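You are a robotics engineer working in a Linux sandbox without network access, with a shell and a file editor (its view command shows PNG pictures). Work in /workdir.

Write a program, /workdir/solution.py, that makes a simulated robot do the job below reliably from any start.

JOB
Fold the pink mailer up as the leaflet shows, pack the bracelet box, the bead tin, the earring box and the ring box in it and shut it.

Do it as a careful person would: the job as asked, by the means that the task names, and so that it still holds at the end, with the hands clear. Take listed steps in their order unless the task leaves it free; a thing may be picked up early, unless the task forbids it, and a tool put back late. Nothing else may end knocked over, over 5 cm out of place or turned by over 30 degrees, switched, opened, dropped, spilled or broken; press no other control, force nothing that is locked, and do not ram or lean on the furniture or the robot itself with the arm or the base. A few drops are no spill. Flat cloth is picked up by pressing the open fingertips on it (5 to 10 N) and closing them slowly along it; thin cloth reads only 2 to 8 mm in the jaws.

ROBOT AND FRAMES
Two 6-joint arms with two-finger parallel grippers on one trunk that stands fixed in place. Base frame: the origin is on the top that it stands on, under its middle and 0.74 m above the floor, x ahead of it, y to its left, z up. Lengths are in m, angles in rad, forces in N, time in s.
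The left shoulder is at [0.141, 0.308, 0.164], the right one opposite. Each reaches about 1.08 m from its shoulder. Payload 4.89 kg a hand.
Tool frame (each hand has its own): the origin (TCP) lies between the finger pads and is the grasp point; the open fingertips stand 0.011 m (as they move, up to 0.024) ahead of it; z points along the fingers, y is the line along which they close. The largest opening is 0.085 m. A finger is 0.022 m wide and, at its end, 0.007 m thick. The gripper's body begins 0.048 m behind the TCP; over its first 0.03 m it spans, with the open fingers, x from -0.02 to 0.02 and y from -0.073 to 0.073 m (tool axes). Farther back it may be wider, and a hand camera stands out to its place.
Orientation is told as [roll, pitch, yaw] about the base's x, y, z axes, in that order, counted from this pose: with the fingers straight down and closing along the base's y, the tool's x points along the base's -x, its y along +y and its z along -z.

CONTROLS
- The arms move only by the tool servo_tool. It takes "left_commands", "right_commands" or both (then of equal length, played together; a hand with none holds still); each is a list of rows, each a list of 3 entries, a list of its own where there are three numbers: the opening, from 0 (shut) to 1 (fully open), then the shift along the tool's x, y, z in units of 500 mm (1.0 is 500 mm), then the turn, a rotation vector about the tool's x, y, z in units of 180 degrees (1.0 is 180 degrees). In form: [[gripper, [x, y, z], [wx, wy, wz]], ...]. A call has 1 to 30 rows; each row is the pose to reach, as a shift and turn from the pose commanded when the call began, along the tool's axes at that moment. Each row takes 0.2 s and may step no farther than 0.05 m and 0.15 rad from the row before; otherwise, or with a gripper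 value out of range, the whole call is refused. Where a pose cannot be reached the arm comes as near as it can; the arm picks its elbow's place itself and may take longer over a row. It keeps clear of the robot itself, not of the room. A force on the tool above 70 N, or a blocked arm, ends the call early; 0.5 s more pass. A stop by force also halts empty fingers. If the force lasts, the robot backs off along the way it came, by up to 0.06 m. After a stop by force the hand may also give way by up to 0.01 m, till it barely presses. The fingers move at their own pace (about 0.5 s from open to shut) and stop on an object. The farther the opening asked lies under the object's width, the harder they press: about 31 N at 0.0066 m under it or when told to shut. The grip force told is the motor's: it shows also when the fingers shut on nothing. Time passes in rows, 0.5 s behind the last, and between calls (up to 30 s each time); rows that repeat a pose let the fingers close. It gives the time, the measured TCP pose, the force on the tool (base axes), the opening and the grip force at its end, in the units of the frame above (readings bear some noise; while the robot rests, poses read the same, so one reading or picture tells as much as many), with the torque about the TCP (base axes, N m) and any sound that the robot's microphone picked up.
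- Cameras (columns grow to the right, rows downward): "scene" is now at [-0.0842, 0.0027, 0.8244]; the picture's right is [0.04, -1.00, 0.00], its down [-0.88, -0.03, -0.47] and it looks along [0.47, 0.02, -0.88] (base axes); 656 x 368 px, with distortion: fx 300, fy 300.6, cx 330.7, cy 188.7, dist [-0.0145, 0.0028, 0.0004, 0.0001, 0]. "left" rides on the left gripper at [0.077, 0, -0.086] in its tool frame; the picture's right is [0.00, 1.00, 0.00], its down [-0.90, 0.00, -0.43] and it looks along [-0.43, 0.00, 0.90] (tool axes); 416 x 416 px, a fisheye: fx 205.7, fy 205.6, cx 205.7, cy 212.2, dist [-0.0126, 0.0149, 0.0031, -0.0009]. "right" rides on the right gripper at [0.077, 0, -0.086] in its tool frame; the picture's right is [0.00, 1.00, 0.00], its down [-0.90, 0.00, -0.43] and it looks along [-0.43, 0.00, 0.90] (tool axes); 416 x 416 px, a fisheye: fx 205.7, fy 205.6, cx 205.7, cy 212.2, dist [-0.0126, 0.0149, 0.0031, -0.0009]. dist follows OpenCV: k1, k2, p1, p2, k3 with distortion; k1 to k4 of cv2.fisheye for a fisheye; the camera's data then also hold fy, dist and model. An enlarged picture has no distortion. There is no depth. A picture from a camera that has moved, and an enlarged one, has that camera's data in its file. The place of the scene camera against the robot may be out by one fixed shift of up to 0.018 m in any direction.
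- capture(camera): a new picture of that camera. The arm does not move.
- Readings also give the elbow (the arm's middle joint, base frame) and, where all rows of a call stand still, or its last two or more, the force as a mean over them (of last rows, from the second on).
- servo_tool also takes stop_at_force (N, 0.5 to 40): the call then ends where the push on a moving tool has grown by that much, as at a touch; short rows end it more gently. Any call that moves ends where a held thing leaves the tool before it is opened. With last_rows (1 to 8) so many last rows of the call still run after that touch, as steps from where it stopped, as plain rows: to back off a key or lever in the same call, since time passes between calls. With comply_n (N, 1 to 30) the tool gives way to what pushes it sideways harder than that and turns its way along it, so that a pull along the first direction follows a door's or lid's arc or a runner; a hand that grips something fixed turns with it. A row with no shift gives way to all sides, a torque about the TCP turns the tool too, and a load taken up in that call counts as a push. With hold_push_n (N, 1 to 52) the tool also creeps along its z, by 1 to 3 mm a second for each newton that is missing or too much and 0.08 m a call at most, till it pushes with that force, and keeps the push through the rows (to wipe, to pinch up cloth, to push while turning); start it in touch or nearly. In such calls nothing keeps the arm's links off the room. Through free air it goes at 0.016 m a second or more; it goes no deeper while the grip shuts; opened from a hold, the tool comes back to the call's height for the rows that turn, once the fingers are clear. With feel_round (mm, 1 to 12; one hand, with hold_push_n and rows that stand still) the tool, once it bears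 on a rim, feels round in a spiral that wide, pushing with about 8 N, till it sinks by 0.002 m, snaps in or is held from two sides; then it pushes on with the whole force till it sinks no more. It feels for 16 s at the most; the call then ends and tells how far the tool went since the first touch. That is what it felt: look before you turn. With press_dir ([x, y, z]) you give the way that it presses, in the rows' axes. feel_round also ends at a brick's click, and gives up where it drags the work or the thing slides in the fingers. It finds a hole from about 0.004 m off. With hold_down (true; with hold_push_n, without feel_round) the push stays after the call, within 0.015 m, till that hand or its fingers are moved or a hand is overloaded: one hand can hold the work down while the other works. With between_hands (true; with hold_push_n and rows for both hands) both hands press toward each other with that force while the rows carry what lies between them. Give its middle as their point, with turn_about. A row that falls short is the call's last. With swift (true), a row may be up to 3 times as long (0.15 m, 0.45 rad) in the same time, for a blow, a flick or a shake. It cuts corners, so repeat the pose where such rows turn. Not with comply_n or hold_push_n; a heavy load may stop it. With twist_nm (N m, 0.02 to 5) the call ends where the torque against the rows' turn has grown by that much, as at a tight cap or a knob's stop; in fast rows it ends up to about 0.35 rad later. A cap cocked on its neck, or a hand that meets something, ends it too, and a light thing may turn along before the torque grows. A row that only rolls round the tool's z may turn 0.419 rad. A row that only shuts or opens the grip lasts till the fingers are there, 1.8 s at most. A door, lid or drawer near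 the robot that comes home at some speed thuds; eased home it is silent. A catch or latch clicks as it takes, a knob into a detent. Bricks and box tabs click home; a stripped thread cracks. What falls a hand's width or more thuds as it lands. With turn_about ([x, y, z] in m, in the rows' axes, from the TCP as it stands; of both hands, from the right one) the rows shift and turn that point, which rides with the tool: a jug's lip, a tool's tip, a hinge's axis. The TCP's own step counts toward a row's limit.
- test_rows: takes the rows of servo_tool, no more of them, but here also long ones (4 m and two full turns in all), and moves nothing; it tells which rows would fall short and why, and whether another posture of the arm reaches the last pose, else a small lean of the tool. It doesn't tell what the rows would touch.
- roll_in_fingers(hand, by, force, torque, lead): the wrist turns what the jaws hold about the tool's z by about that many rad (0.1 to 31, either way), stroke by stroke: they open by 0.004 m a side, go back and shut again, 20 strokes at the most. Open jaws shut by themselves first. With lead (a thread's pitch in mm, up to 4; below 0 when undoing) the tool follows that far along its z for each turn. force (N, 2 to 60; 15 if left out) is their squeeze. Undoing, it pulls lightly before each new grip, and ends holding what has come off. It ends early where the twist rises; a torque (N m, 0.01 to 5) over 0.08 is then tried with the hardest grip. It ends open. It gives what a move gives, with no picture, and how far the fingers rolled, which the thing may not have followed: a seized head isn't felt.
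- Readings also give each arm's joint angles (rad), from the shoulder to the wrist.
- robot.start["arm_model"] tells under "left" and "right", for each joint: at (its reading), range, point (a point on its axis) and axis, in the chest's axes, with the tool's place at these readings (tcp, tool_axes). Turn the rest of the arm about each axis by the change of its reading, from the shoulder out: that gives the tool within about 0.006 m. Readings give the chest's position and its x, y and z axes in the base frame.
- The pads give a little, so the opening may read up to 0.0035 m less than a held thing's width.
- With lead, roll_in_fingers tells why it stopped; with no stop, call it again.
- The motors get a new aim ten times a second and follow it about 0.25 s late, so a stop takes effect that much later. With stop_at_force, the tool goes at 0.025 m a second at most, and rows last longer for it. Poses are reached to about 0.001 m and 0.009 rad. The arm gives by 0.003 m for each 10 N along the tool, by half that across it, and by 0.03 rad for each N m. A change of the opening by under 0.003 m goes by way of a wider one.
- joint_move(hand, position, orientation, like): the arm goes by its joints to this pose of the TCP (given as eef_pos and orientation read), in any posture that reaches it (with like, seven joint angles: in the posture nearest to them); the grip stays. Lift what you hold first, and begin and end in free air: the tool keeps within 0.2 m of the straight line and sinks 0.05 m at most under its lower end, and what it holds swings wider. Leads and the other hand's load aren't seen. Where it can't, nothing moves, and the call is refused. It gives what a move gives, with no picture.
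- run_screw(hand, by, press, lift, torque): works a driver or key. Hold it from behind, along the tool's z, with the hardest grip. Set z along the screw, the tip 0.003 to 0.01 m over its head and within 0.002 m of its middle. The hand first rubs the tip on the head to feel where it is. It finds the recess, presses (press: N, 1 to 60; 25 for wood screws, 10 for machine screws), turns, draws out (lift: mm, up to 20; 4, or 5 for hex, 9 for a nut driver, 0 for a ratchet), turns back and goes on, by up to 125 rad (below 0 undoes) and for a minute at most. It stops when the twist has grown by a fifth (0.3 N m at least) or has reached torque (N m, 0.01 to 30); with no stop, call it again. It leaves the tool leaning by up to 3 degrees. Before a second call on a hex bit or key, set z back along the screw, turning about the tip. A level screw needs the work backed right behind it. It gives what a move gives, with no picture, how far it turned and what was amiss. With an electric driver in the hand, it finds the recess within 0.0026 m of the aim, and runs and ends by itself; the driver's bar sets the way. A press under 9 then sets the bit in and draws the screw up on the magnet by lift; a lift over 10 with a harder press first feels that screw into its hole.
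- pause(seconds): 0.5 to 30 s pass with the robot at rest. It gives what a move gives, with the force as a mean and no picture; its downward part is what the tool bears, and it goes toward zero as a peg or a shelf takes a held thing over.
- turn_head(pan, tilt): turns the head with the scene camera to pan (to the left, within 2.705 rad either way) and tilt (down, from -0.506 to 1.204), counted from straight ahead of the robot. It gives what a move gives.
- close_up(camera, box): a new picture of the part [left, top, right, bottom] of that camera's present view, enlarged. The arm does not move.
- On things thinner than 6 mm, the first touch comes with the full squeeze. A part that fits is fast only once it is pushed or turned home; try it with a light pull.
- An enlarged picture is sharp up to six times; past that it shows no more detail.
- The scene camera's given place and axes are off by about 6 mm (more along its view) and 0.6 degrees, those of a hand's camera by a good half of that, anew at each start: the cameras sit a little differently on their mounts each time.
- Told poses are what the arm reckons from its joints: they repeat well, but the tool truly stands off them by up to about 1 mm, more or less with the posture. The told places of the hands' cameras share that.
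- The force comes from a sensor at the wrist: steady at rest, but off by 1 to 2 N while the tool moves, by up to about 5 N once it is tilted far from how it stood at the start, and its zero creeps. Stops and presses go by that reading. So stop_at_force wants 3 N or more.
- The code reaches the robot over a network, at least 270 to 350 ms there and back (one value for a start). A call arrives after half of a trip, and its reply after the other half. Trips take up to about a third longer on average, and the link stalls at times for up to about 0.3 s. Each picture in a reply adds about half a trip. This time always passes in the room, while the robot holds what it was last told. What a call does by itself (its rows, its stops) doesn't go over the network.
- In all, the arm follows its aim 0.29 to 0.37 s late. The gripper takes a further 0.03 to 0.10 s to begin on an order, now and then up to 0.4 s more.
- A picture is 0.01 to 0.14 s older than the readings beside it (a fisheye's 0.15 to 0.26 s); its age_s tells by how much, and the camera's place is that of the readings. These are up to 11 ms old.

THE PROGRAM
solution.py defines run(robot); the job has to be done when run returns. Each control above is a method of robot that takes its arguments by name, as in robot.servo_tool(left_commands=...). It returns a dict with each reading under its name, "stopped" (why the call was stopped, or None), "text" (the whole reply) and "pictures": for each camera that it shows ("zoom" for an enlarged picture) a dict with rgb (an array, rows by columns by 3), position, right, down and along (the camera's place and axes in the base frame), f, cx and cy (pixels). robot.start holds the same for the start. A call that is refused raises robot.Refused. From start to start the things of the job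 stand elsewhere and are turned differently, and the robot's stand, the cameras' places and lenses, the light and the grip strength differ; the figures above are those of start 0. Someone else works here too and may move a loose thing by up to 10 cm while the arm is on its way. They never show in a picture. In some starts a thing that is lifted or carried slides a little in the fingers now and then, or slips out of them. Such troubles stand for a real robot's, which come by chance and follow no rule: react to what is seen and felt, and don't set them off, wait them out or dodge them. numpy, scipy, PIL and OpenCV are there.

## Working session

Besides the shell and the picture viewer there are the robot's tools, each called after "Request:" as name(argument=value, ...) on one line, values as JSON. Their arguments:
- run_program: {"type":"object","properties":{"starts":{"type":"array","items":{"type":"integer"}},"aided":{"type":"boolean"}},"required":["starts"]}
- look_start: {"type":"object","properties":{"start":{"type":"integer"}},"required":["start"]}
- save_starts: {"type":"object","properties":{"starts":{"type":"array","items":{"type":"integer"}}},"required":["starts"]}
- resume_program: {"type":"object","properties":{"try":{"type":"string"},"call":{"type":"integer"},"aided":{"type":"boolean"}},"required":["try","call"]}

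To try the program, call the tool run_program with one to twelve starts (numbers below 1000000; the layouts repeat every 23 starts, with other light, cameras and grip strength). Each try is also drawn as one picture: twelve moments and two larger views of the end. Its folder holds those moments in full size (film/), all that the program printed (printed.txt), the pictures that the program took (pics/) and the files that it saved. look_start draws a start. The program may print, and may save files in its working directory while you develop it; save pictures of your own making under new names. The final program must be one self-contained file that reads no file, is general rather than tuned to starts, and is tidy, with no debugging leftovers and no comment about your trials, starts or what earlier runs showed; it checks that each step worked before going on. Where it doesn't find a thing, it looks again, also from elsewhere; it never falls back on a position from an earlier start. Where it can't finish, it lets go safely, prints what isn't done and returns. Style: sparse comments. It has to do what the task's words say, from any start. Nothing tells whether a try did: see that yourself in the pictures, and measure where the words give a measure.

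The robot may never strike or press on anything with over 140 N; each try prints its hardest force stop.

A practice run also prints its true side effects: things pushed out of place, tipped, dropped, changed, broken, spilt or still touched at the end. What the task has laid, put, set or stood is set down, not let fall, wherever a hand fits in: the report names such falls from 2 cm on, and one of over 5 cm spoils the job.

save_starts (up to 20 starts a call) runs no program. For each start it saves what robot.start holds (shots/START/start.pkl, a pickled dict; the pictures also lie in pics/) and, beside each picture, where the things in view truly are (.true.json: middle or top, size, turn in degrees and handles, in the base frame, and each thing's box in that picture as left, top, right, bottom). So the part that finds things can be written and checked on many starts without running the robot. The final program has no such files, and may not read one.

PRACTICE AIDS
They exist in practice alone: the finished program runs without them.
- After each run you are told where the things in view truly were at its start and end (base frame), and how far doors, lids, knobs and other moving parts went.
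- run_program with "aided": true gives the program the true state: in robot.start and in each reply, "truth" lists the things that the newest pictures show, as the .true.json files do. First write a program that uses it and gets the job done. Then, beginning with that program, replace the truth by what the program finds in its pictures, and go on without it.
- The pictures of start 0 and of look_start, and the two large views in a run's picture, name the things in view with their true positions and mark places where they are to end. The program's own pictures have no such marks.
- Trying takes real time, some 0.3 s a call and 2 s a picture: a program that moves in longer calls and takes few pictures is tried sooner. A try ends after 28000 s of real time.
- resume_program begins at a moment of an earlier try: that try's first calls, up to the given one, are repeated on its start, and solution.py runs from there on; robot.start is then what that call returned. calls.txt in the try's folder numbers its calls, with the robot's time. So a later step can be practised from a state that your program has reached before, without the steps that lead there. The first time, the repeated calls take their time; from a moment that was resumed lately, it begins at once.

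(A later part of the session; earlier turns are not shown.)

View /workdir/m1.png

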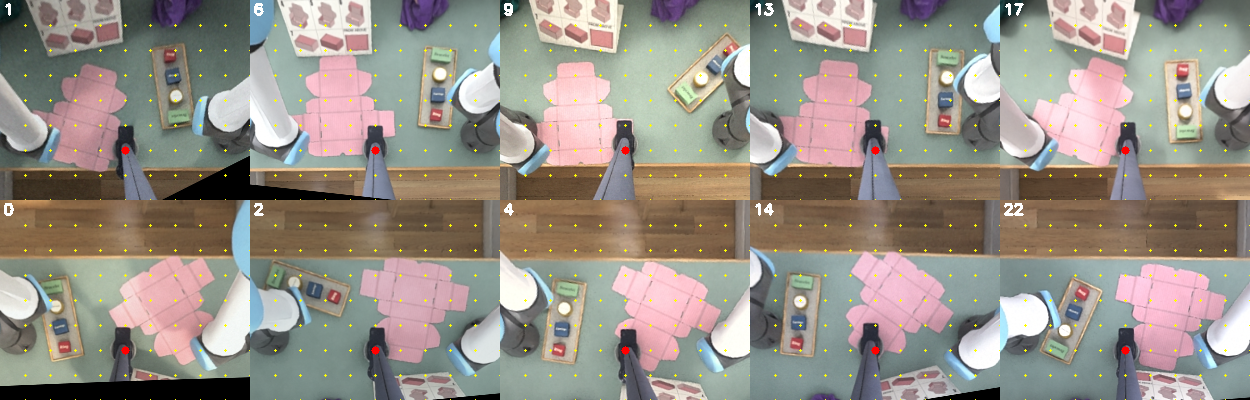

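```bash
cd /workdir; ls -la . src dev; wc -l src/* dev/*.py
```

```text
.:
total 4516
drwxr-xr-x  8 agent agent    4096 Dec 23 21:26 .
drwxr-xr-x 22 root  root     4096 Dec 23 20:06 ..
drwxr-xr-x  2 agent agent    4096 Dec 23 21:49 dev
-rw-r--r--  1 agent agent    3709 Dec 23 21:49 log.txt
-rw-r--r--  1 agent agent  722789 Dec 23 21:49 m1.png
-rw-r--r--  1 agent agent 3704591 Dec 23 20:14 m2.png
drwxr-xr-x  2 agent agent    4096 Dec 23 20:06 pics
drwxr-xr-x 19 agent agent    4096 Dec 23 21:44 runs
drwxr-xr-x 25 agent agent    4096 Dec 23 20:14 shots
-rw-r--r--  1 agent agent   42009 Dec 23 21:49 solution.py
drwxr-xr-x  2 agent agent    4096 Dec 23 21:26 src
drwxr-xr-x  3 agent agent    4096 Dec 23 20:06 start0
-rw-r--r--  1 agent agent   11452 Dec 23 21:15 states.json
-rw-r--r--  1 agent agent   90861 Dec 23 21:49 states.pkl

dev:
total 6564
drwxr-xr-x 2 agent agent    4096 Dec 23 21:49 .
drwxr-xr-x 8 agent agent    4096 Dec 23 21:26 ..
-rw-r--r-- 1 agent agent    2302 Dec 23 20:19 base0.py
-rw-r--r-- 1 agent agent    3982 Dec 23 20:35 bot0.py
-rw-r--r-- 1 agent agent    4755 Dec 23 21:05 bot1.py
-rw-r--r-- 1 agent agent    1922 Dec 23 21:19 cal.py
-rw-r--r-- 1 agent agent    1740 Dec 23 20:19 cam.py
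-rw-r--r-- 1 agent agent    1011 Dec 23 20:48 e.py
-rw-r--r-- 1 agent agent    1958 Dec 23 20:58 e12.py
-rw-r--r-- 1 agent agent     641 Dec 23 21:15 ik.py
-rw-r--r-- 1 agent agent    2725 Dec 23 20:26 kin.py
-rwxr-xr-x 1 agent agent      87 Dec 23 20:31 last.sh
-rw-r--r-- 1 agent agent     920 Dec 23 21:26 lrun.py
-rwxr-xr-x 1 agent agent     312 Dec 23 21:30 mk.sh
-rw-r--r-- 1 agent agent    4868 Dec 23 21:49 o1.py
-rw-r--r-- 1 agent agent    1382 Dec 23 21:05 ops.py
-rw-r--r-- 1 agent agent 6599396 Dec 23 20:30 ortho.npy
-rw-r--r-- 1 agent agent     469 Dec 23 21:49 r1.py
-rw-r--r-- 1 agent agent     498 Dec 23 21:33 r2.py
-rw-r--r-- 1 agent agent   16954 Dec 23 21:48 sim.py
-rw-r--r-- 1 agent agent    1979 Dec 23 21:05 t1.py
-rw-r--r-- 1 agent agent    2870 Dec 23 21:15 t2.py
-rw-r--r-- 1 agent agent    4401 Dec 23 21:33 x.py

src:
total 32
drwxr-xr-x 2 agent agent 4096 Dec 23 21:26 .
drwxr-xr-x 8 agent agent 4096 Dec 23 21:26 ..
-rw-r--r-- 1 agent agent 8257 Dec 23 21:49 a_geometry.py
-rw-r--r-- 1 agent agent 2840 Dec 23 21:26 b_mailer.py
-rw-r--r-- 1 agent agent 6700 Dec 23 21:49 c_motion.py
  228 src/a_geometry.py
   61 src/b_mailer.py
  139 src/c_motion.py
   43 dev/base0.py
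   74 dev/bot0.py
   81 dev/bot1.py
   34 dev/cal.py
   34 dev/cam.py
   23 dev/e.py
   35 dev/e12.py
    9 dev/ik.py
   86 dev/kin.py
   17 dev/lrun.py
   81 dev/o1.py
   21 dev/ops.py
    9 dev/r1.py
    9 dev/r2.py
  215 dev/sim.py
   33 dev/t1.py
   45 dev/t2.py
   65 dev/x.py
 1342 total
```

```bash
cd /workdir; cat src/a_geometry.py src/b_mailer.py
```

```text
"""Folds the pink mailer, packs the four things in it and shuts it. Lengths are in mm, angles in degrees."""
import cv2
import numpy as np
from scipy import ndimage, optimize
from scipy.spatial import cKDTree
from scipy.spatial.transform import Rotation

HANDS = ('left', 'right')
OTHER = {'left': 'right', 'right': 'left'}
X, Y, Z = np.eye(3)
DOWN = np.diag([-1., 1., -1.])
FLIP_Y = np.array([1., -1., 1.])


class Failed(Exception):
    """A step cannot be done."""


def sin(a):
    return np.sin(np.radians(a))


def cos(a):
    return np.cos(np.radians(a))


def atan2(y, x):
    return np.degrees(np.arctan2(y, x))


def wrap(a, period=360):
    return (a + period / 2) % period - period / 2


def about(axis, a):
    """Rotations by the angles a about the x, y or z axis."""
    i, j = (axis + 1) % 3, (axis + 2) % 3
    R = np.zeros(np.shape(a) + (3, 3))
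    R[..., axis, axis] = 1
    R[..., i, i] = R[..., j, j] = cos(a)
    R[..., j, i] = sin(a)
    R[..., i, j] = -sin(a)
    return R


def rx(a):
    return about(0, a)


def ry(a):
    return about(1, a)


def rz(a):
    return about(2, a)


def rotvec(R):
    return cv2.Rodrigues(np.ascontiguousarray(R))[0].ravel()


def tool(camera, lean=0, toward=0):
    """Fingers down, the camera toward one azimuth and the wrist leaning toward another."""
    return rz(toward) @ ry(lean) @ rz(camera - toward + 180) @ DOWN


def tip_ahead(opening):
    return np.sqrt(57.15 ** 2 - (opening / 2 - 6) ** 2) - 32.83


class Pose:
    """A hand's fingertips, axes and opening."""

    def __init__(self, tip, R, opening=0):
        self.tip, self.R, self.opening = np.asarray(tip, float), R, opening

    @property
    def tcp(self):
        return self.tip - tip_ahead(self.opening) * self.R[:, 2]

    def shifted(self, x=0, y=0, z=0):
        return Pose(self.tip + (x, y, z), self.R, self.opening)

    def at(self, z):
        return self.shifted(z=z - self.tip[2])

    def opened(self, opening):
        return Pose(self.tip, self.R, opening)

    def mirrored(self, sx=1, sy=1):
        s = np.array([sx, sy, 1.])
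        return Pose(self.tip * s, s[:, None] * self.R * (1, sx * sy, 1), self.opening)

    def placed(self, place):
        """From the frame that lies at place (x, y, yaw) to the frame around it."""
        R = rz(place[2])
        return Pose(R @ self.tip + (place[0], place[1], 0), R @ self.R, self.opening)

    def seen_from(self, place):
        return self.shifted(-place[0], -place[1]).placed((0, 0, -place[2]))

    def toward(self, other, u):
        turn = cv2.Rodrigues(u * rotvec(self.R.T @ other.R))[0]
        return Pose(self.tip + u * (other.tip - self.tip), self.R @ turn,
                    self.opening + u * (other.opening - self.opening))


def to_base(points, place):
    return np.asarray(points, float) @ rz(place[2]).T + (place[0], place[1], 0)


def to_local(points, place):
    return (np.asarray(points, float) - (place[0], place[1], 0)) @ rz(place[2])


def line(a, b, spacing):
    a, b = np.asarray(a, float), np.asarray(b, float)
    return np.linspace(a, b, int(np.ceil(np.linalg.norm(b - a) / spacing)) + 1)


def in_steps(poses, step, turn=8):
    """The poses after the first, with more between them."""
    out = []
    for a, b in zip(poses, poses[1:]):
        angle = np.degrees(np.linalg.norm(rotvec(a.R.T @ b.R)))
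        way = max(np.linalg.norm(b.tip - a.tip), np.linalg.norm(b.tcp - a.tcp) * min(1, step / 40))
        n = int(np.ceil(max(way / step, angle / turn, abs(b.opening - a.opening) / min(30, 1.5 * step), 0.5) - 1e-6))
        out += [a.toward(b, i / n) for i in range(1, n + 1)]
    return out


# The arms. The left one mirrors the right.

ARM_BASE = np.array([60., -420., 164.])
TOOL_ZERO = np.array([[-1., 0, 0], [0, 0, 1], [0, 1, 0]])
JOINT_MIN = np.array([-170, -95, 2, -66, 15, -175])
JOINT_MAX = np.array([170, 112, 164, 273, 165, 175])


def links(hand, q):
    """Points along the arm and the axes of its links, for rows of joint angles."""
    R1 = rz(q[:, 0])
    upper, lower = (R1 @ ry(q[:, 1]))[..., 2], (R1 @ ry(q[:, 1] + q[:, 2]))[..., 2]
    R4 = R1 @ ry(q[:, 1] + q[:, 2] - q[:, 3])
    R = R4 @ rx(-q[:, 4]) @ ry(q[:, 5]) @ TOOL_ZERO
    side, cross = R1[..., 1], R4[..., 0]
    shoulder = ARM_BASE + 138 * side
    elbow = ARM_BASE + 7 * side + 425 * upper
    forearm = elbow + 392 * lower
    wrist = forearm + 127 * side + 100 * cross
    parts = [shoulder, elbow, forearm, wrist, side, upper, lower, cross]
    if hand == 'left':
        return [p * FLIP_Y for p in parts] + [FLIP_Y[:, None] * R * FLIP_Y]
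    return parts + [R]


def forward(hand, q, opening):
    parts = links(hand, q)
    return [Pose(wrist + (242 + tip_ahead(w)) * R[:, 2], R, w)
            for wrist, R, w in zip(parts[3], parts[-1], np.broadcast_to(opening, len(q)))]


def inverse(hand, tcp, R):
    """Rows of joint angles with the elbow up; nan where a pose is out of reach."""
    if hand == 'left':
        tcp, R = tcp * FLIP_Y, FLIP_Y[:, None] * R * FLIP_Y
    w = tcp - 242 * R[..., 2] - ARM_BASE
    with np.errstate(invalid='ignore'):
        out = np.sqrt(w[:, 0] ** 2 + w[:, 1] ** 2 - 134 ** 2)
        q1 = wrap(atan2(w[:, 1], w[:, 0]) - atan2(134, out))
        R = rz(-q1) @ R
        q5 = np.degrees(np.arccos(np.clip(R[:, 1, 2], -1, 1)))
        pitch = atan2(-R[:, 0, 2], -R[:, 2, 2])
        a, b = out - 100 * cos(pitch), w[:, 2] + 100 * sin(pitch)
        q3 = np.degrees(np.arccos((a * a + b * b - 425 ** 2 - 392 ** 2) / (2 * 425 * 392)))
    q2 = atan2(a, b) - atan2(392 * sin(q3), 425 + 392 * cos(q3))
    E = rx(q5) @ ry(-pitch) @ R @ TOOL_ZERO.T
    return np.stack([q1, q2, q3, q2 + q3 - pitch, q5, atan2(E[:, 0, 2], E[:, 0, 0])], -1)


def joints(hand, poses):
    return inverse(hand, np.array([p.tcp for p in poses]), np.array([p.R for p in poses]))


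# Balls that fill an arm: (place along the link, radius).
SHOULDER = [(-60, 62), (-20, 62), (20, 62)]
UPPER_ARM = [(s, 52) for s in range(70, 400, 50)]
ELBOW = [(20, 57), (80, 57), (140, 57)]
FOREARM = [(s, 41) for s in range(60, 380, 40)]
WRIST_1 = [(s, 42) for s in (-20, 15, 50, 85, 120)]
WRIST_2 = [(-122, 42), (-78, 42), (-38, 42)]
BARREL = [(s, 41) for s in (-20, 10, 45, 80, 110, 135)]
MOUNTS = [((-38, 0, -96), 22), ((80, 0, -96), 22), ((52, 0, -110), 12), ((0, 20, -65), 22), ((0, -20, -65), 22)]
FINGER = [(4, 8, 11), (5, 24, 12), (16, 46, 17)]
ARM_BALLS = SHOULDER + UPPER_ARM + ELBOW + FOREARM + WRIST_1 + WRIST_2 + BARREL
RADII = np.array([b[-1] for b in ARM_BALLS + MOUNTS] + 2 * [18] + 2 * [f[-1] for f in FINGER], float)
INBOARD = len(SHOULDER + UPPER_ARM)
OUTBOARD = len(SHOULDER + UPPER_ARM + ELBOW + FOREARM + WRIST_1)
GRIPPER = len(ARM_BALLS) - 3
FINGERS = len(RADII) - 2 * len(FINGER)


def balls(hand, q, opening):
    shoulder, elbow, forearm, wrist, side, upper, lower, cross, R = links(hand, q)
    w = np.broadcast_to(opening, len(q))[:, None]
    along, across = R[..., 2], R[..., 1]
    tcp = wrist + 242 * along
    out = [start + s * way for group, start, way in (
        (SHOULDER, shoulder, side), (UPPER_ARM, shoulder, upper), (ELBOW, elbow, side), (FOREARM, elbow, lower),
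        (WRIST_1, forearm, side), (WRIST_2, wrist, cross), (BARREL, wrist, along)) for s, _ in group]
    out += [tcp + R @ np.array(p, float) for p, _ in MOUNTS]
    out += [tcp + s * (45 + 0.15 * w) * across - 55 * along for s in (1, -1)]
    out += [tcp + s * (w / 2 + y) * across + (tip_ahead(w) - z) * along for s in (1, -1) for y, z, _ in FINGER]
    return np.stack(out, 1)


def gaps(a, radii_a, b, radii_b):
    """For each row, the least gap between two sets of balls."""
    square = (a * a).sum(-1)[..., :, None] + (b * b).sum(-1)[..., None, :] - 2 * a @ np.swapaxes(b, -1, -2)
    return (np.sqrt(np.maximum(square, 0)) - radii_a[:, None] - radii_b).min((-1, -2))


POST = [(line((0, 0, 10), (0, 0, 40), 15), 47), (line((-50, 0, 80), (50, 0, 80), 20), 28),
        (line((20, 0, 100), (-130, 0, 800), 25), 26), (line((-100, 0, 820), (-84, 0, 824), 20), 55)]
POST_BALLS = np.vstack([p for p, _ in POST])
POST_RADII = np.concatenate([np.full(len(p), r, float) for p, r in POST])
PEDESTAL = {hand: line((60, y, 20), (60, y, 184), 45) for hand, y in zip(HANDS, (420, -420))}
PEDESTAL_RADII = np.array([75., 62, 62, 62, 62])


# The mailer, in its own frame: x to its right, y toward the lid.

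def rectangle(x0, x1, y0, y1):
    return [(x0, y0), (x1, y0), (x1, y1), (x0, y1)]


def cut_blank():
    """name: (parent, outline, a point of the crease, its direction), parents first."""
    ear = [(83.5, 57.4), (131, 57.6), (135, 62), (135, 100), (110, 114), (83.5, 116.5)]
    wing = [(78, 120), (88, 122), (97, 127), (108, 136), (120, 149), (131, 167), (131, 204.5), (78, 223)]
    tuck = [(-73, 227.6), (73, 227.6), (73, 268), (68, 279), (57, 284.6), (-57, 284.6), (-68, 279), (-73, 268)]
    notch = [(10.5 * cos(a), 10.5 * sin(a) - 117.7) for a in range(0, 181, 30)]
    front = [(-83.5, -56), (83.5, -56), (83.5, -117.7)] + notch + [(-83.5, -117.7)]
    panels = {'base': (None, rectangle(-85.8, 85.8, -56, 56), (0, 0), X),
              'front': ('base', front, (0, -56), -X),
              'back': ('base', rectangle(-83.5, 83.5, 56, 118), (0, 56), X),
              'lid': ('back', rectangle(-78, 78, 118, 227.6), (0, 118), X),
              'tuck': ('lid', tuck, (0, 227.6), X)}
    for s in (1, -1):
        for name, parent, outline, x in (
                ('front ear', 'front', [(x, -y) for x, y in ear], 83.5), ('back ear', 'back', ear, 83.5),
                ('wing', 'lid', wing, 78), ('outer', 'base', rectangle(85.8, 147.8, -56.6, 56.6), 85.8),
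                ('top', ('outer', s), rectangle(147.8, 152.8, -54.5, 54.5), 147.8),
                ('inner', ('top', s), [(152.8, -54.5), (213.7, -52), (213.7, 52), (152.8, 54.5)], 152.8)):
            panels[name, s] = (parent, [(s * x, y) for x, y in outline], (s * x, 0), -s * Y)
    return panels


PANELS = cut_blank()


def panel_frames(angles):
    frames = {None: (np.eye(3), Z * 0.9)}
    for name, (parent, _, point, axis) in PANELS.items():
        R, t = frames[parent]
        turn = cv2.Rodrigues(np.radians(angles.get(name, 0)) * axis)[0]
        point = np.append(point, 0)
        frames[name] = (R @ turn, t + R @ (point - turn @ point))
    return frames


def outlines(angles):
    frames = panel_frames(angles)
    return {name: np.array(PANELS[name][1]) @ frames[name][0][:, :2].T + frames[name][1] for name in PANELS}


def filled(outline, spacing=14):
    outline = np.array(outline, np.float32)
    rim = np.vstack([line(a, b, spacing)[:-1] for a, b in zip(outline, np.roll(outline, -1, 0))])
    grid = np.stack(np.meshgrid(*map(np.arange, outline.min(0), outline.max(0), (spacing, spacing))), -1).reshape(-1, 2)
    return np.vstack([rim] + [p for p in grid if cv2.pointPolygonTest(outline, tuple(map(float, p)), True) > 4])


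PANEL_POINTS = {name: filled(panel[1]) for name, panel in PANELS.items()}


def surface(angles):
    frames = panel_frames(angles)
    return np.vstack([points @ frames[name][0][:, :2].T + frames[name][1] for name, points in PANEL_POINTS.items()])
```

```bash
cd /workdir; cat src/c_motion.py dev/x.py
```

```text
# Moving the arms.

def own_room(hand, q, B):
    """For each row, the room to spare against the joints' ends, the arm itself, the post and the table."""
    outer, radii = B[:, OUTBOARD - 5:], RADII[OUTBOARD - 5:]
    room = np.min([
        10 * np.minimum(q - JOINT_MIN, JOINT_MAX - q).min(1),
        gaps(outer, radii, B[:, :INBOARD], RADII[:INBOARD]) - 30,
        gaps(outer, radii, PEDESTAL[hand], PEDESTAL_RADII) - 28,
        gaps(B, RADII, POST_BALLS, POST_RADII) - 16,
        (B[:, :GRIPPER, 2] - RADII[:GRIPPER]).min(1) - 40], 0)
    return np.nan_to_num(room, nan=-999)


def room_to(tree, B, radii=RADII):
    distance = tree.query(np.nan_to_num(B), distance_upper_bound=160)[0]
    return (np.minimum(distance, 160) - radii).min(-1)


def room_between(A, B):
    """Arm against arm; two grippers may come closer than the links."""
    return np.minimum.reduce([gaps(A[:, :GRIPPER], RADII[:GRIPPER], B, RADII) - 22,
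                              gaps(A, RADII, B[:, :GRIPPER], RADII[:GRIPPER]) - 22,
                              gaps(A[:, GRIPPER:], RADII[GRIPPER:], B[:, GRIPPER:], RADII[GRIPPER:]) - 4])


def joint_line(a, b):
    return np.linspace(a, b, int(np.ceil(np.abs((b - a) * (2, 2, 2, 1, 1, 0.7)).max() / 4)) + 2)


class Arms:
    def __init__(self, robot):
        self.robot, self.reply = robot, robot.start
        self.aim = {hand: self.pose(hand) for hand in HANDS}
        self.random = np.random.default_rng(0)

    def call(self, control, **arguments):
        reply = getattr(self.robot, control)(**arguments)
        if 'left_eef_pos' in reply:
            self.reply = reply
        return reply

    def pose(self, hand):
        R = Rotation.from_euler('xyz', self.reply[hand + '_orientation']).as_matrix() @ DOWN
        opening = np.clip(1000 * self.reply[hand + '_grip_width'], 0, 85)
        return Pose(1000 * np.array(self.reply[hand + '_eef_pos']) + tip_ahead(opening) * R[:, 2], R, opening)

    def force(self, hand):
        return np.array(self.reply[hand + '_wrist_force'])

    def balls(self, hand):
        return balls(hand, joints(hand, [self.aim[hand]]), self.aim[hand].opening)

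    def play(self, paths, **options):
        """Plays rows of poses for one hand or both. Returns what the microphone and the stops told."""
        count = max(map(len, paths.values()))
        paths = {hand: path + path[-1:] * (count - len(path)) for hand, path in paths.items()}
        text, done = '', 0
        while done < count:
            rows = {hand: [] for hand in paths}
            for i in range(done, min(count, done + 30)):
                turns = {hand: rotvec(self.aim[hand].R.T @ path[i].R) for hand, path in paths.items()}
                if max(map(np.linalg.norm, turns.values())) > 2.4:
                    break
                for hand, path in paths.items():
                    shift = self.aim[hand].R.T @ (path[i].tcp - self.aim[hand].tcp) / 500
                    grip = float(np.clip(path[i].opening / 85, 0, 1))
                    rows[hand].append([grip, shift.tolist(), (turns[hand] / np.pi).tolist()])
                done = i + 1
            reply = self.call('servo_tool', **{hand + '_commands': r for hand, r in rows.items()}, **options)
            text += reply['text']
            for hand, path in paths.items():
                self.aim[hand] = path[done - 1]
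            if reply['stopped'] or 'out of reach' in reply['text']:
                for hand in HANDS if reply['stopped'] else paths:
                    now, opening = self.pose(hand), self.aim[hand].opening
                    self.aim[hand] = Pose(now.tcp + tip_ahead(opening) * now.R[:, 2], now.R, opening)
                if 'left the tool' in text:
                    rest = {hand: path[int(reply['stopped'].split()[3]) - 1 + done - len(rows[hand]):]
                            for hand, path in paths.items()}
                    return text + self.play({hand: in_steps([self.aim[hand]] + path, 48, 8.5) for hand, path in rest.items()})
                if reply['stopped'] and 'stop_at_force' in options:
                    break
                raise Failed('a move fell short: %s' % (reply['stopped'] or 'out of reach'))
        return text

    def move(self, hand, poses, step=40, turn=8, **options):
        return self.play({hand: in_steps([self.aim[hand]] + list(poses), step, turn)}, **options)

    def route(self, hand, goal, obstacles, other):
        """Joint angles of a free way to the goal, or None."""
        def room(q):
            B = balls(hand, q, opening)
            return np.min([own_room(hand, q, B), room_between(B, other) - 6, room_to(obstacles, B) - 14], 0)

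        def free(a, b):
            return room(joint_line(a, b)).min() > least

        def length(*q):
            return sum(np.linalg.norm((b - a) * (1, 1, 1, 0.6, 0.6, 0.35)) for a, b in zip(q, q[1:]))

        start = self.aim[hand]
        opening = max(start.opening, goal.opening)
        a, b = joints(hand, [start, goal])
        least = min(0, room(np.array([a, b])).min() - 3)
        if least < -40:
            return None
        if free(a, b):
            return [a, b]
        above = [joints(hand, [p.at(max(z, p.tip[2])) for z in (150, 220, 300)]) for p in (start, goal)]
        middle = np.vstack(above + [(a + b) / 2])
        middle = middle[np.isfinite(middle).all(1)]
        for spread in (0, 12, 25, 40):
            picks = middle[self.random.integers(len(middle), size=60)]
            vias = picks + spread * self.random.normal(size=picks.shape) if spread else middle
            vias = vias[room(vias) > 0]
            firsts, lasts = [v for v in vias if free(a, v)], [v for v in vias if free(v, b)]
            ways = sorted(([a, u, v, b] for u in firsts for v in lasts), key=lambda way: length(*way))
            for way in ways[:60]:
                if free(way[1], way[2]):
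                    return way
        return None

    def rows_along(self, hand, way, opening):
        q = np.vstack([np.linspace(a, b, int(np.abs(b - a).max() * 2) + 2) for a, b in zip(way, way[1:])])
        poses = forward(hand, q, np.linspace(self.aim[hand].opening, opening, len(q)))
        rows = [self.aim[hand]]
        for before, pose in zip(poses, poses[1:]):
            if np.linalg.norm(pose.tcp - rows[-1].tcp) > 48 or np.linalg.norm(rotvec(rows[-1].R.T @ pose.R)) > 0.147:
                rows.append(before)
        return rows[1:] + poses[-1:]

    def travel(self, hand, goal, obstacles):
        way = self.route(hand, goal, obstacles, self.balls(OTHER[hand]))
        if way is None:
            raise Failed('no free way for the %s arm' % hand)
        self.play({hand: self.rows_along(hand, way, goal.opening)})

# ---- practice harness
import time, pickle
LOG=open('log.txt','w')
def log(*a): print(*a,file=LOG,flush=True)
np.set_printoptions(precision=1,suppress=True,linewidth=200)
RESUME=None
NAMES={'front wall':'front','back wall':'back','lid':'lid','tuck flap':'tuck'}
for _n,_s in (('right',1),('left',-1)):
    for _a,_b in (('front ear','front ear'),('back ear','back ear'),('lid wing','wing'),('outer wall','outer'),('wall top','top'),('inner wall','inner')): NAMES[_n+' '+_a]=(_b,_s)
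class Bot(Arms):
    hook=None
    def __init__(s,robot):
        s.n=0; s.T={}; s.t0=time.time(); s.states={}; s.angles={}; s.texts=[]; s.robot=robot; s.moved=HANDS; s.seen={}
        if RESUME:
            st=pickle.loads(RESUME); s.n=st['n']; s.T=st['T']; s.angles=st['angles']; s.reply=st['reply']; s.random=np.random.default_rng(0)
            s.aim={h:Pose(*v) for h,v in st['aim'].items()}; s.place=st['place']; s.note(robot.start)
        else: Arms.__init__(s,robot); s.note(robot.start); s.fix()
    def call(s,c,**kw):
        r=Arms.call(s,c,**kw); s.n+=1; s.note(r); s.texts.append(r['text']); return r
    def note(s,r):
        s.seen={t['name']:t for t in r.get('truth',[])}; s.T.update(s.seen)
        for n,t in s.seen.items():
            if 'now' in t: s.angles[NAMES[n[12:]]]=t['now']
    def true(s): m=s.T['pink mailer']; return np.array([m['centre'][0]*1000,m['centre'][1]*1000,m['yaw']])
    def fix(s): s.place=s.true()
    def show(s,tag=''):
        ab=lambda n:''.join(w[0] for w in n.split()[2:]); m=s.T['pink mailer']; t=s.true()
        log(s.n,tag,'t%.0f/%.0f'%(s.reply['clock'],time.time()-s.t0),'[%.0f %.0f %.0f %.0f]'%(*to_local(np.array(m['centre'])*1000,s.place),wrap(t[2]-s.place[2])),m.get('tilt') or '',
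            ' '.join('%s=%.0f'%(ab(n),t['now']) for n,t in sorted(s.seen.items()) if 'now' in t and abs(t['now']-s.said.get(n,0))>1.5),
            '|',*['%s%s F%s'%(h[0],np.round(s.pose(h).seen_from(s.place).tip).astype(int),np.round(s.force(h)@rz(s.place[2]),1)) for h in s.moved])
        for n,t in s.seen.items():
            if 'now' in t and abs(t['now']-s.said.get(n,0))>1.5: s.said[n]=t['now']
        for l in dict.fromkeys('\n'.join(s.texts).split('\n')):
            if l and not l.startswith(('clock','left_','right_','chest','head','left joints','right joints','stops so')): log('    >',l[:190])
        s.texts=[]
        s.states[s.n]=dict(n=s.n,T=dict(s.T),angles=dict(s.angles),place=s.place,reply={k:v for k,v in s.reply.items() if k not in('pictures','truth')},aim={h:(p.tip,p.R,p.opening) for h,p in s.aim.items()}); pickle.dump(s.states,open('states.pkl','wb'))
        if s.hook: s.hook(tag)
    said={}
    def go(s,tag,step=40,turn=8,left=None,right=None,**kw):
        P={h:in_steps([s.aim[h]]+[p.placed(s.place) for p in w],step,turn) for h,w in (('left',left),('right',right)) if w}; s.moved=list(P)
        for h in P:
            q=joints(h,P[h]); B=balls(h,q,np.array([p.opening for p in P[h]])); r=own_room(h,q,B).min(),room_between(B,s.balls(OTHER[h])).min() if len(P)==1 else 99
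            if min(r)<0: log('    tight',tag,h,'own %.0f other %.0f'%r)
        try: return s.play(P,**kw)
        finally: s.show(tag)
    def do(s,tag,h,poses,step=40,**kw): return s.go(tag,step,**{h:list(poses)},**kw)
    def to(s,tag,h,pose,base=False):
        pts=to_base(surface(s.angles),s.place); s.moved=[h]
        try: s.travel(h,pose if base else pose.placed(s.place),cKDTree(np.vstack([pts]+s.extra)))
        finally: s.show(tag)
    extra=[]
    def park(s,h): s.to('park',h,Pose((380,400 if h=='left' else -400,330),tool(180),s.aim[h].opening),True)
    def here(s,h): return s.aim[h].seen_from(s.place)
    def wait(s,t,tag='wait'): s.call('pause',seconds=t); s.show(tag)
    def snap(s,cam): s.call('capture',camera=cam)
    def zoom(s,size=190,at=(0,0,60)):
        p=s.robot.start['pictures'].get('scene') if not RESUME else None
        if p is None: p=dict(position=[-0.0842,0.0027,0.8244],right=[0.04,-1,0],down=[-0.88,-0.03,-0.47],along=[0.47,0.02,-0.88],f=300,cx=330,cy=188)
        d=to_base(at,s.place)/1000-p['position']; z=d@p['along']; u,v=p['cx']+p['f']*(d@p['right'])/z,p['cy']+p['f']*(d@p['down'])/z
        s.call('close_up',camera='scene',box=[int(u-size/2),int(v-size*0.28),int(u+size/2),int(v+size*0.28)])
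def run(robot,hook=None):
    b=Bot(robot); b.hook=hook
    try: script(b)
    except Failed as e: log('FAILED',e)
```

```bash
cd /workdir; cat dev/o1.py dev/r1.py; cat dev/mk.sh dev/lrun.py
```

```text
def spun(W,a): return [p.placed((0,0,a)) for p in W]
def mirror(W,sx=1,sy=1): return [p.mirrored(sx,sy) for p in W]
def face(u,z,lean=0,roll=0,yaw=0,w=51,v=0):
    R=ry(lean)@rz(yaw)@rx(roll)@tool(0)
    return Pose(np.array([u,v,z])+11*R[:,0],R,w)
def chain(hinge,lengths,angles):
    a=np.cumsum(angles); return hinge+np.dot(lengths,cos(a)),np.dot(lengths,sin(a))
def catch(E,d=1.2):
    s=lambda a:30*sin(a)
    W=[face(E+4,.3,0,0,3)]+2*[face(E+s(3)-d,.3,0,0,3)]+[face(E+s(3)-d-.1,.3+s(3),0,3,3)]+2*[face(E+s(3)-d-.3,.3+s(6),0,6,3)]
    return W+[face(E-d-.2,.3+s(6),0,6,0)]+2*[face(E+s(3)-d-.3,.3+s(6),0,6,-3)]
def follow(hinge,lengths,shapes):
    W=[]
    for *A,t in shapes:
        u,z=chain(hinge,lengths,A); W.append(face(u+1.57-6*sin(t),z-6*cos(t),t,0,-3))
    return W
def feel(b,W,T,E):
    out=T([face(0,0)])[0].placed(b.place).R[:,0]; b.do('low',W,T([face(E+1.57+2.5,.3,0,0,3)]*2),4); F0=b.force(W)
    for d in np.arange(1.7,-6,-0.8):
        b.do('feel',W,T([face(E+1.57+d,.3,0,0,3)])); f=(b.force(W)-F0)@out
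        if f>1.2: log('edge',E+d+f/5); return E+d+f/5
    raise Failed('no edge')
def hold(b,H,p):
    b.to('to hold',H,p.at(110)); b.do('hold',H,[p.at(6)]); b.do('press',H,[p.at(-3)]*2,3)
def release(b,H): b.do('up',H,[b.here(H).at(110)])
OVER=[face(56,50,45),face(30,43,45),face(16,31,45)]
def front(b,W,H):
    hold(b,H,Pose((0,40,0),tool(90),50)); S=lambda P:spun(P,-90)
    b.to('above',W,S([face(128,60)])[0]); b.do('down',W,S([face(128,3)]))
    E=feel(b,W,S,117.7); b.do('lift',W,S(catch(E)[1:]+follow(E-61.7,[60.5],[(10,3),(15,9),(20,15),(25,21),(30,25),(37,25),(45,25)])),10)
    b.do('over',W,S([face(78,42,35)]+OVER),10)
    b.do('off',W,S([face(50,55,45),face(120,100,25)]),25); release(b,H)
def back(b,W,H):
    hold(b,H,Pose((0,-30,0),tool(-90,15,-90),50)); S=lambda P:spun(P,90); arc=lambda r,a,t:face(56+r*cos(a),r*sin(a),t)
    b.to('above',W,S([face(296,60)])[0]); b.do('down',W,S([face(296,3)]))
    E=feel(b,W,S,284.6); b.do('catch',W,S(catch(E)[1:]),10)
    b.do('raise',W,S(follow(E-228.6,[62,109.6,57],[(0,0,14,3),(1,3,15,9),(4,6,16,15),(9,10,17,21),(16,15,17,25),(28,23,18,25),(42,33,19,25)])),15)
    b.do('swing',W,S([arc(212,a,30) for a in (72,82,93,104)]),25)
    b.do('drop',W,S([arc(212,a,30) for a in (85,65,52)]+[face(240,150,40),face(215,90,45),face(160,14,45)]),30)
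    b.do('wedge',W,S([face(130,16,45),face(112,26,45),face(96,34,45)]),10)
    b.do('push',W,S([face(78,44,45),OVER[0]]),10)
    b.do('over',W,S(OVER[1:]),10)
    b.do('off',W,S([face(50,50,45),face(120,50,45),face(190,80,45),face(260,200,30)]),25); release(b,H)
def on_front(x,cam,lean,w,r=27): return Pose((x,-56-r*sin(lean),0.9+r*cos(lean)),tool(cam,lean,-90),w)
def grab(b,H,x,cam,lean=12):
    b.to('to grab',H,on_front(x,cam,lean,36,110)); b.do('straddle',H,[on_front(x,cam,lean,36)],25); b.do('pinch',H,[on_front(x,cam,lean,0)]*3,10)
def carry(b,H,place):
    p=b.here(H); q=p.placed(place).seen_from(b.place); b.do('carry',H,[p.shifted(z=3),q.shifted(z=3),q],25,turn=6); log('true',b.true(),'aim',place); b.place=np.array(place,float)
def let_go(b,H):
    p=b.here(H).opened(30); b.do('let go',H,[p,p,p.shifted(*(-90*p.R[:,2]))],30)
def ear(b,W,sx,sy):
    M=lambda P:mirror(P,sx,sy); R=tool(0,40,0); R2=tool(-35,30,-35)
    b.to('to ear',W,M([Pose((190,95,70),R)])[0])
    b.do('ear0',W,M([Pose((150,95,25),R),Pose((118,95,15),R)]),25)
    b.do('ear1',W,M([Pose((112,60,15),R),Pose((104,25,15),R)]),12)
    b.do('ear2',W,M([Pose((78,18,17),R2),Pose((58,24,17),R2)]),12)
    b.do('off',W,M([Pose((100,5,20),R2),Pose((170,0,70),R)]),25)
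def tilted(p,sx,a):
    c=np.array([-85.8*sx,0,0]); R=ry(-sx*a); return Pose(c+R@(p.tip-c),R@p.R,p.opening)
def side(b,W,H,sx):
    M=lambda P:mirror(P,sx); p=b.here(H); arc=lambda r,a,t:face(85.8+r*cos(a),r*sin(a),t)
    b.do('tilt',H,[tilted(p,sx,11)],turn=4)
    b.to('to side',W,M([face(250,60,40)])[0]); b.do('under',W,M([face(230,20,42),face(196,18,42)]),20)
    b.do('untilt',H,[p],turn=4)
    b.do('raise',W,M([arc(112,a,t) for a,t in ((16,42),(24,45),(32,45))]),12)
    b.do('slide',W,M([arc(105,38,45),arc(97,42,45)]),12)
    b.do('swing',W,M([arc(97,a,42) for a in (55,68,80,92,103)]),12)
    b.do('off',W,M([arc(97,80,42),face(190,90,35)]),25)
def jaw(x,z,w,lean):
    """by the inner finger's pad tip"""
    return Pose(np.array([x,0,z])+w/2*ry(lean)@X,tool(-90,lean,0),w)
def roll(b,W,H,sx,up):
    M=lambda P:mirror(P,sx)
    b.to('to roll',W,M([jaw(215,75,50,25)])[0])
    b.do('roll1',W,M([jaw(165,62,50,25),jaw(120,76,50,25),jaw(75,78,50,25)]),15)
    b.do('roll2',W,M([jaw(50,72,42,25)]),8)
    b.do('upright',H,[up],turn=4)
    b.do('roll3',W,M([jaw(52,50,36,15)]),8)
    b.do('roll4',W,M([jaw(62,35,25,5)]),6)
    b.do('roll5',W,M([jaw(79,30,8,0)]+3*[Pose((83.3,0,30),tool(-90),0)]),6)
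    b.do('open',W,M([Pose((83.3,0,30),tool(-90),25),Pose((83.3,0,100),tool(-90),25)]),20)
def script(b):
    if not RESUME: front(b,'left','right'); b.park('right')
    grab(b,'left',0,0); carry(b,'left',(290,-115,100)); let_go(b,'left'); b.fix()
    back(b,'right','left'); b.park('left')
    grab(b,'right',-35,180)
    ear(b,'left',1,-1); ear(b,'left',1,1)
    b.do('lean',"right",[on_front(-35,180,18,0)],turn=4)
    side(b,'left','right',1); roll(b,'left','right',1,on_front(-35,180,2,0))
    b.park('left'); let_go(b,'right'); b.park('right'); b.zoom()
cd /workdir; python3 -c "
import sys; sys.path.insert(0,'dev'); from lrun import source
import pickle,glob
s=source(*'$1'.split(','))
if '$2':
    st=pickle.load(open(glob.glob('runs/$2*/states.pkl')[0],'rb'))[int('$3')]; s=s.replace('RESUME=None','RESUME=%r'%pickle.dumps(st))
open('solution.py','w').write(s)"
import sys,time,glob; sys.path.insert(0,'/workdir/dev')
import sim; from sim import Sim; from cam import montage
def source(*fs): return ''.join(open('/workdir/'+f).read() for f in ['src/a_geometry.py','src/b_mailer.py','src/c_motion.py','dev/x.py']+['dev/'+f for f in fs])
def load(*fs):
    g={}; exec(compile(source(*fs),'prog','exec'),g); return g
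def film(s,tags,eye=(0.4,-0.35,0.35),**k):
    ims=[]
    def hook(t):
        if tags is None or any(t.startswith(x) for x in tags): ims.append(s.view(eye,t,**k))
    return ims,hook
if __name__=='__main__':
    eye=eval(sys.argv[3]) if len(sys.argv)>3 else (0.15,-0.5,0.3)
    open('/workdir/solution.py','w').write(source(*sys.argv[1].split(',')))
    g=load(*sys.argv[1].split(',')); s=Sim(12); ims,hook=film(s,sys.argv[2].split(','),eye,at=(0.03,0.0,0.08),w=320,h=260,f=480)
    try: g['run'](s,hook)
    finally:
        if ims: montage(ims,4,'/workdir/m1.png')
```

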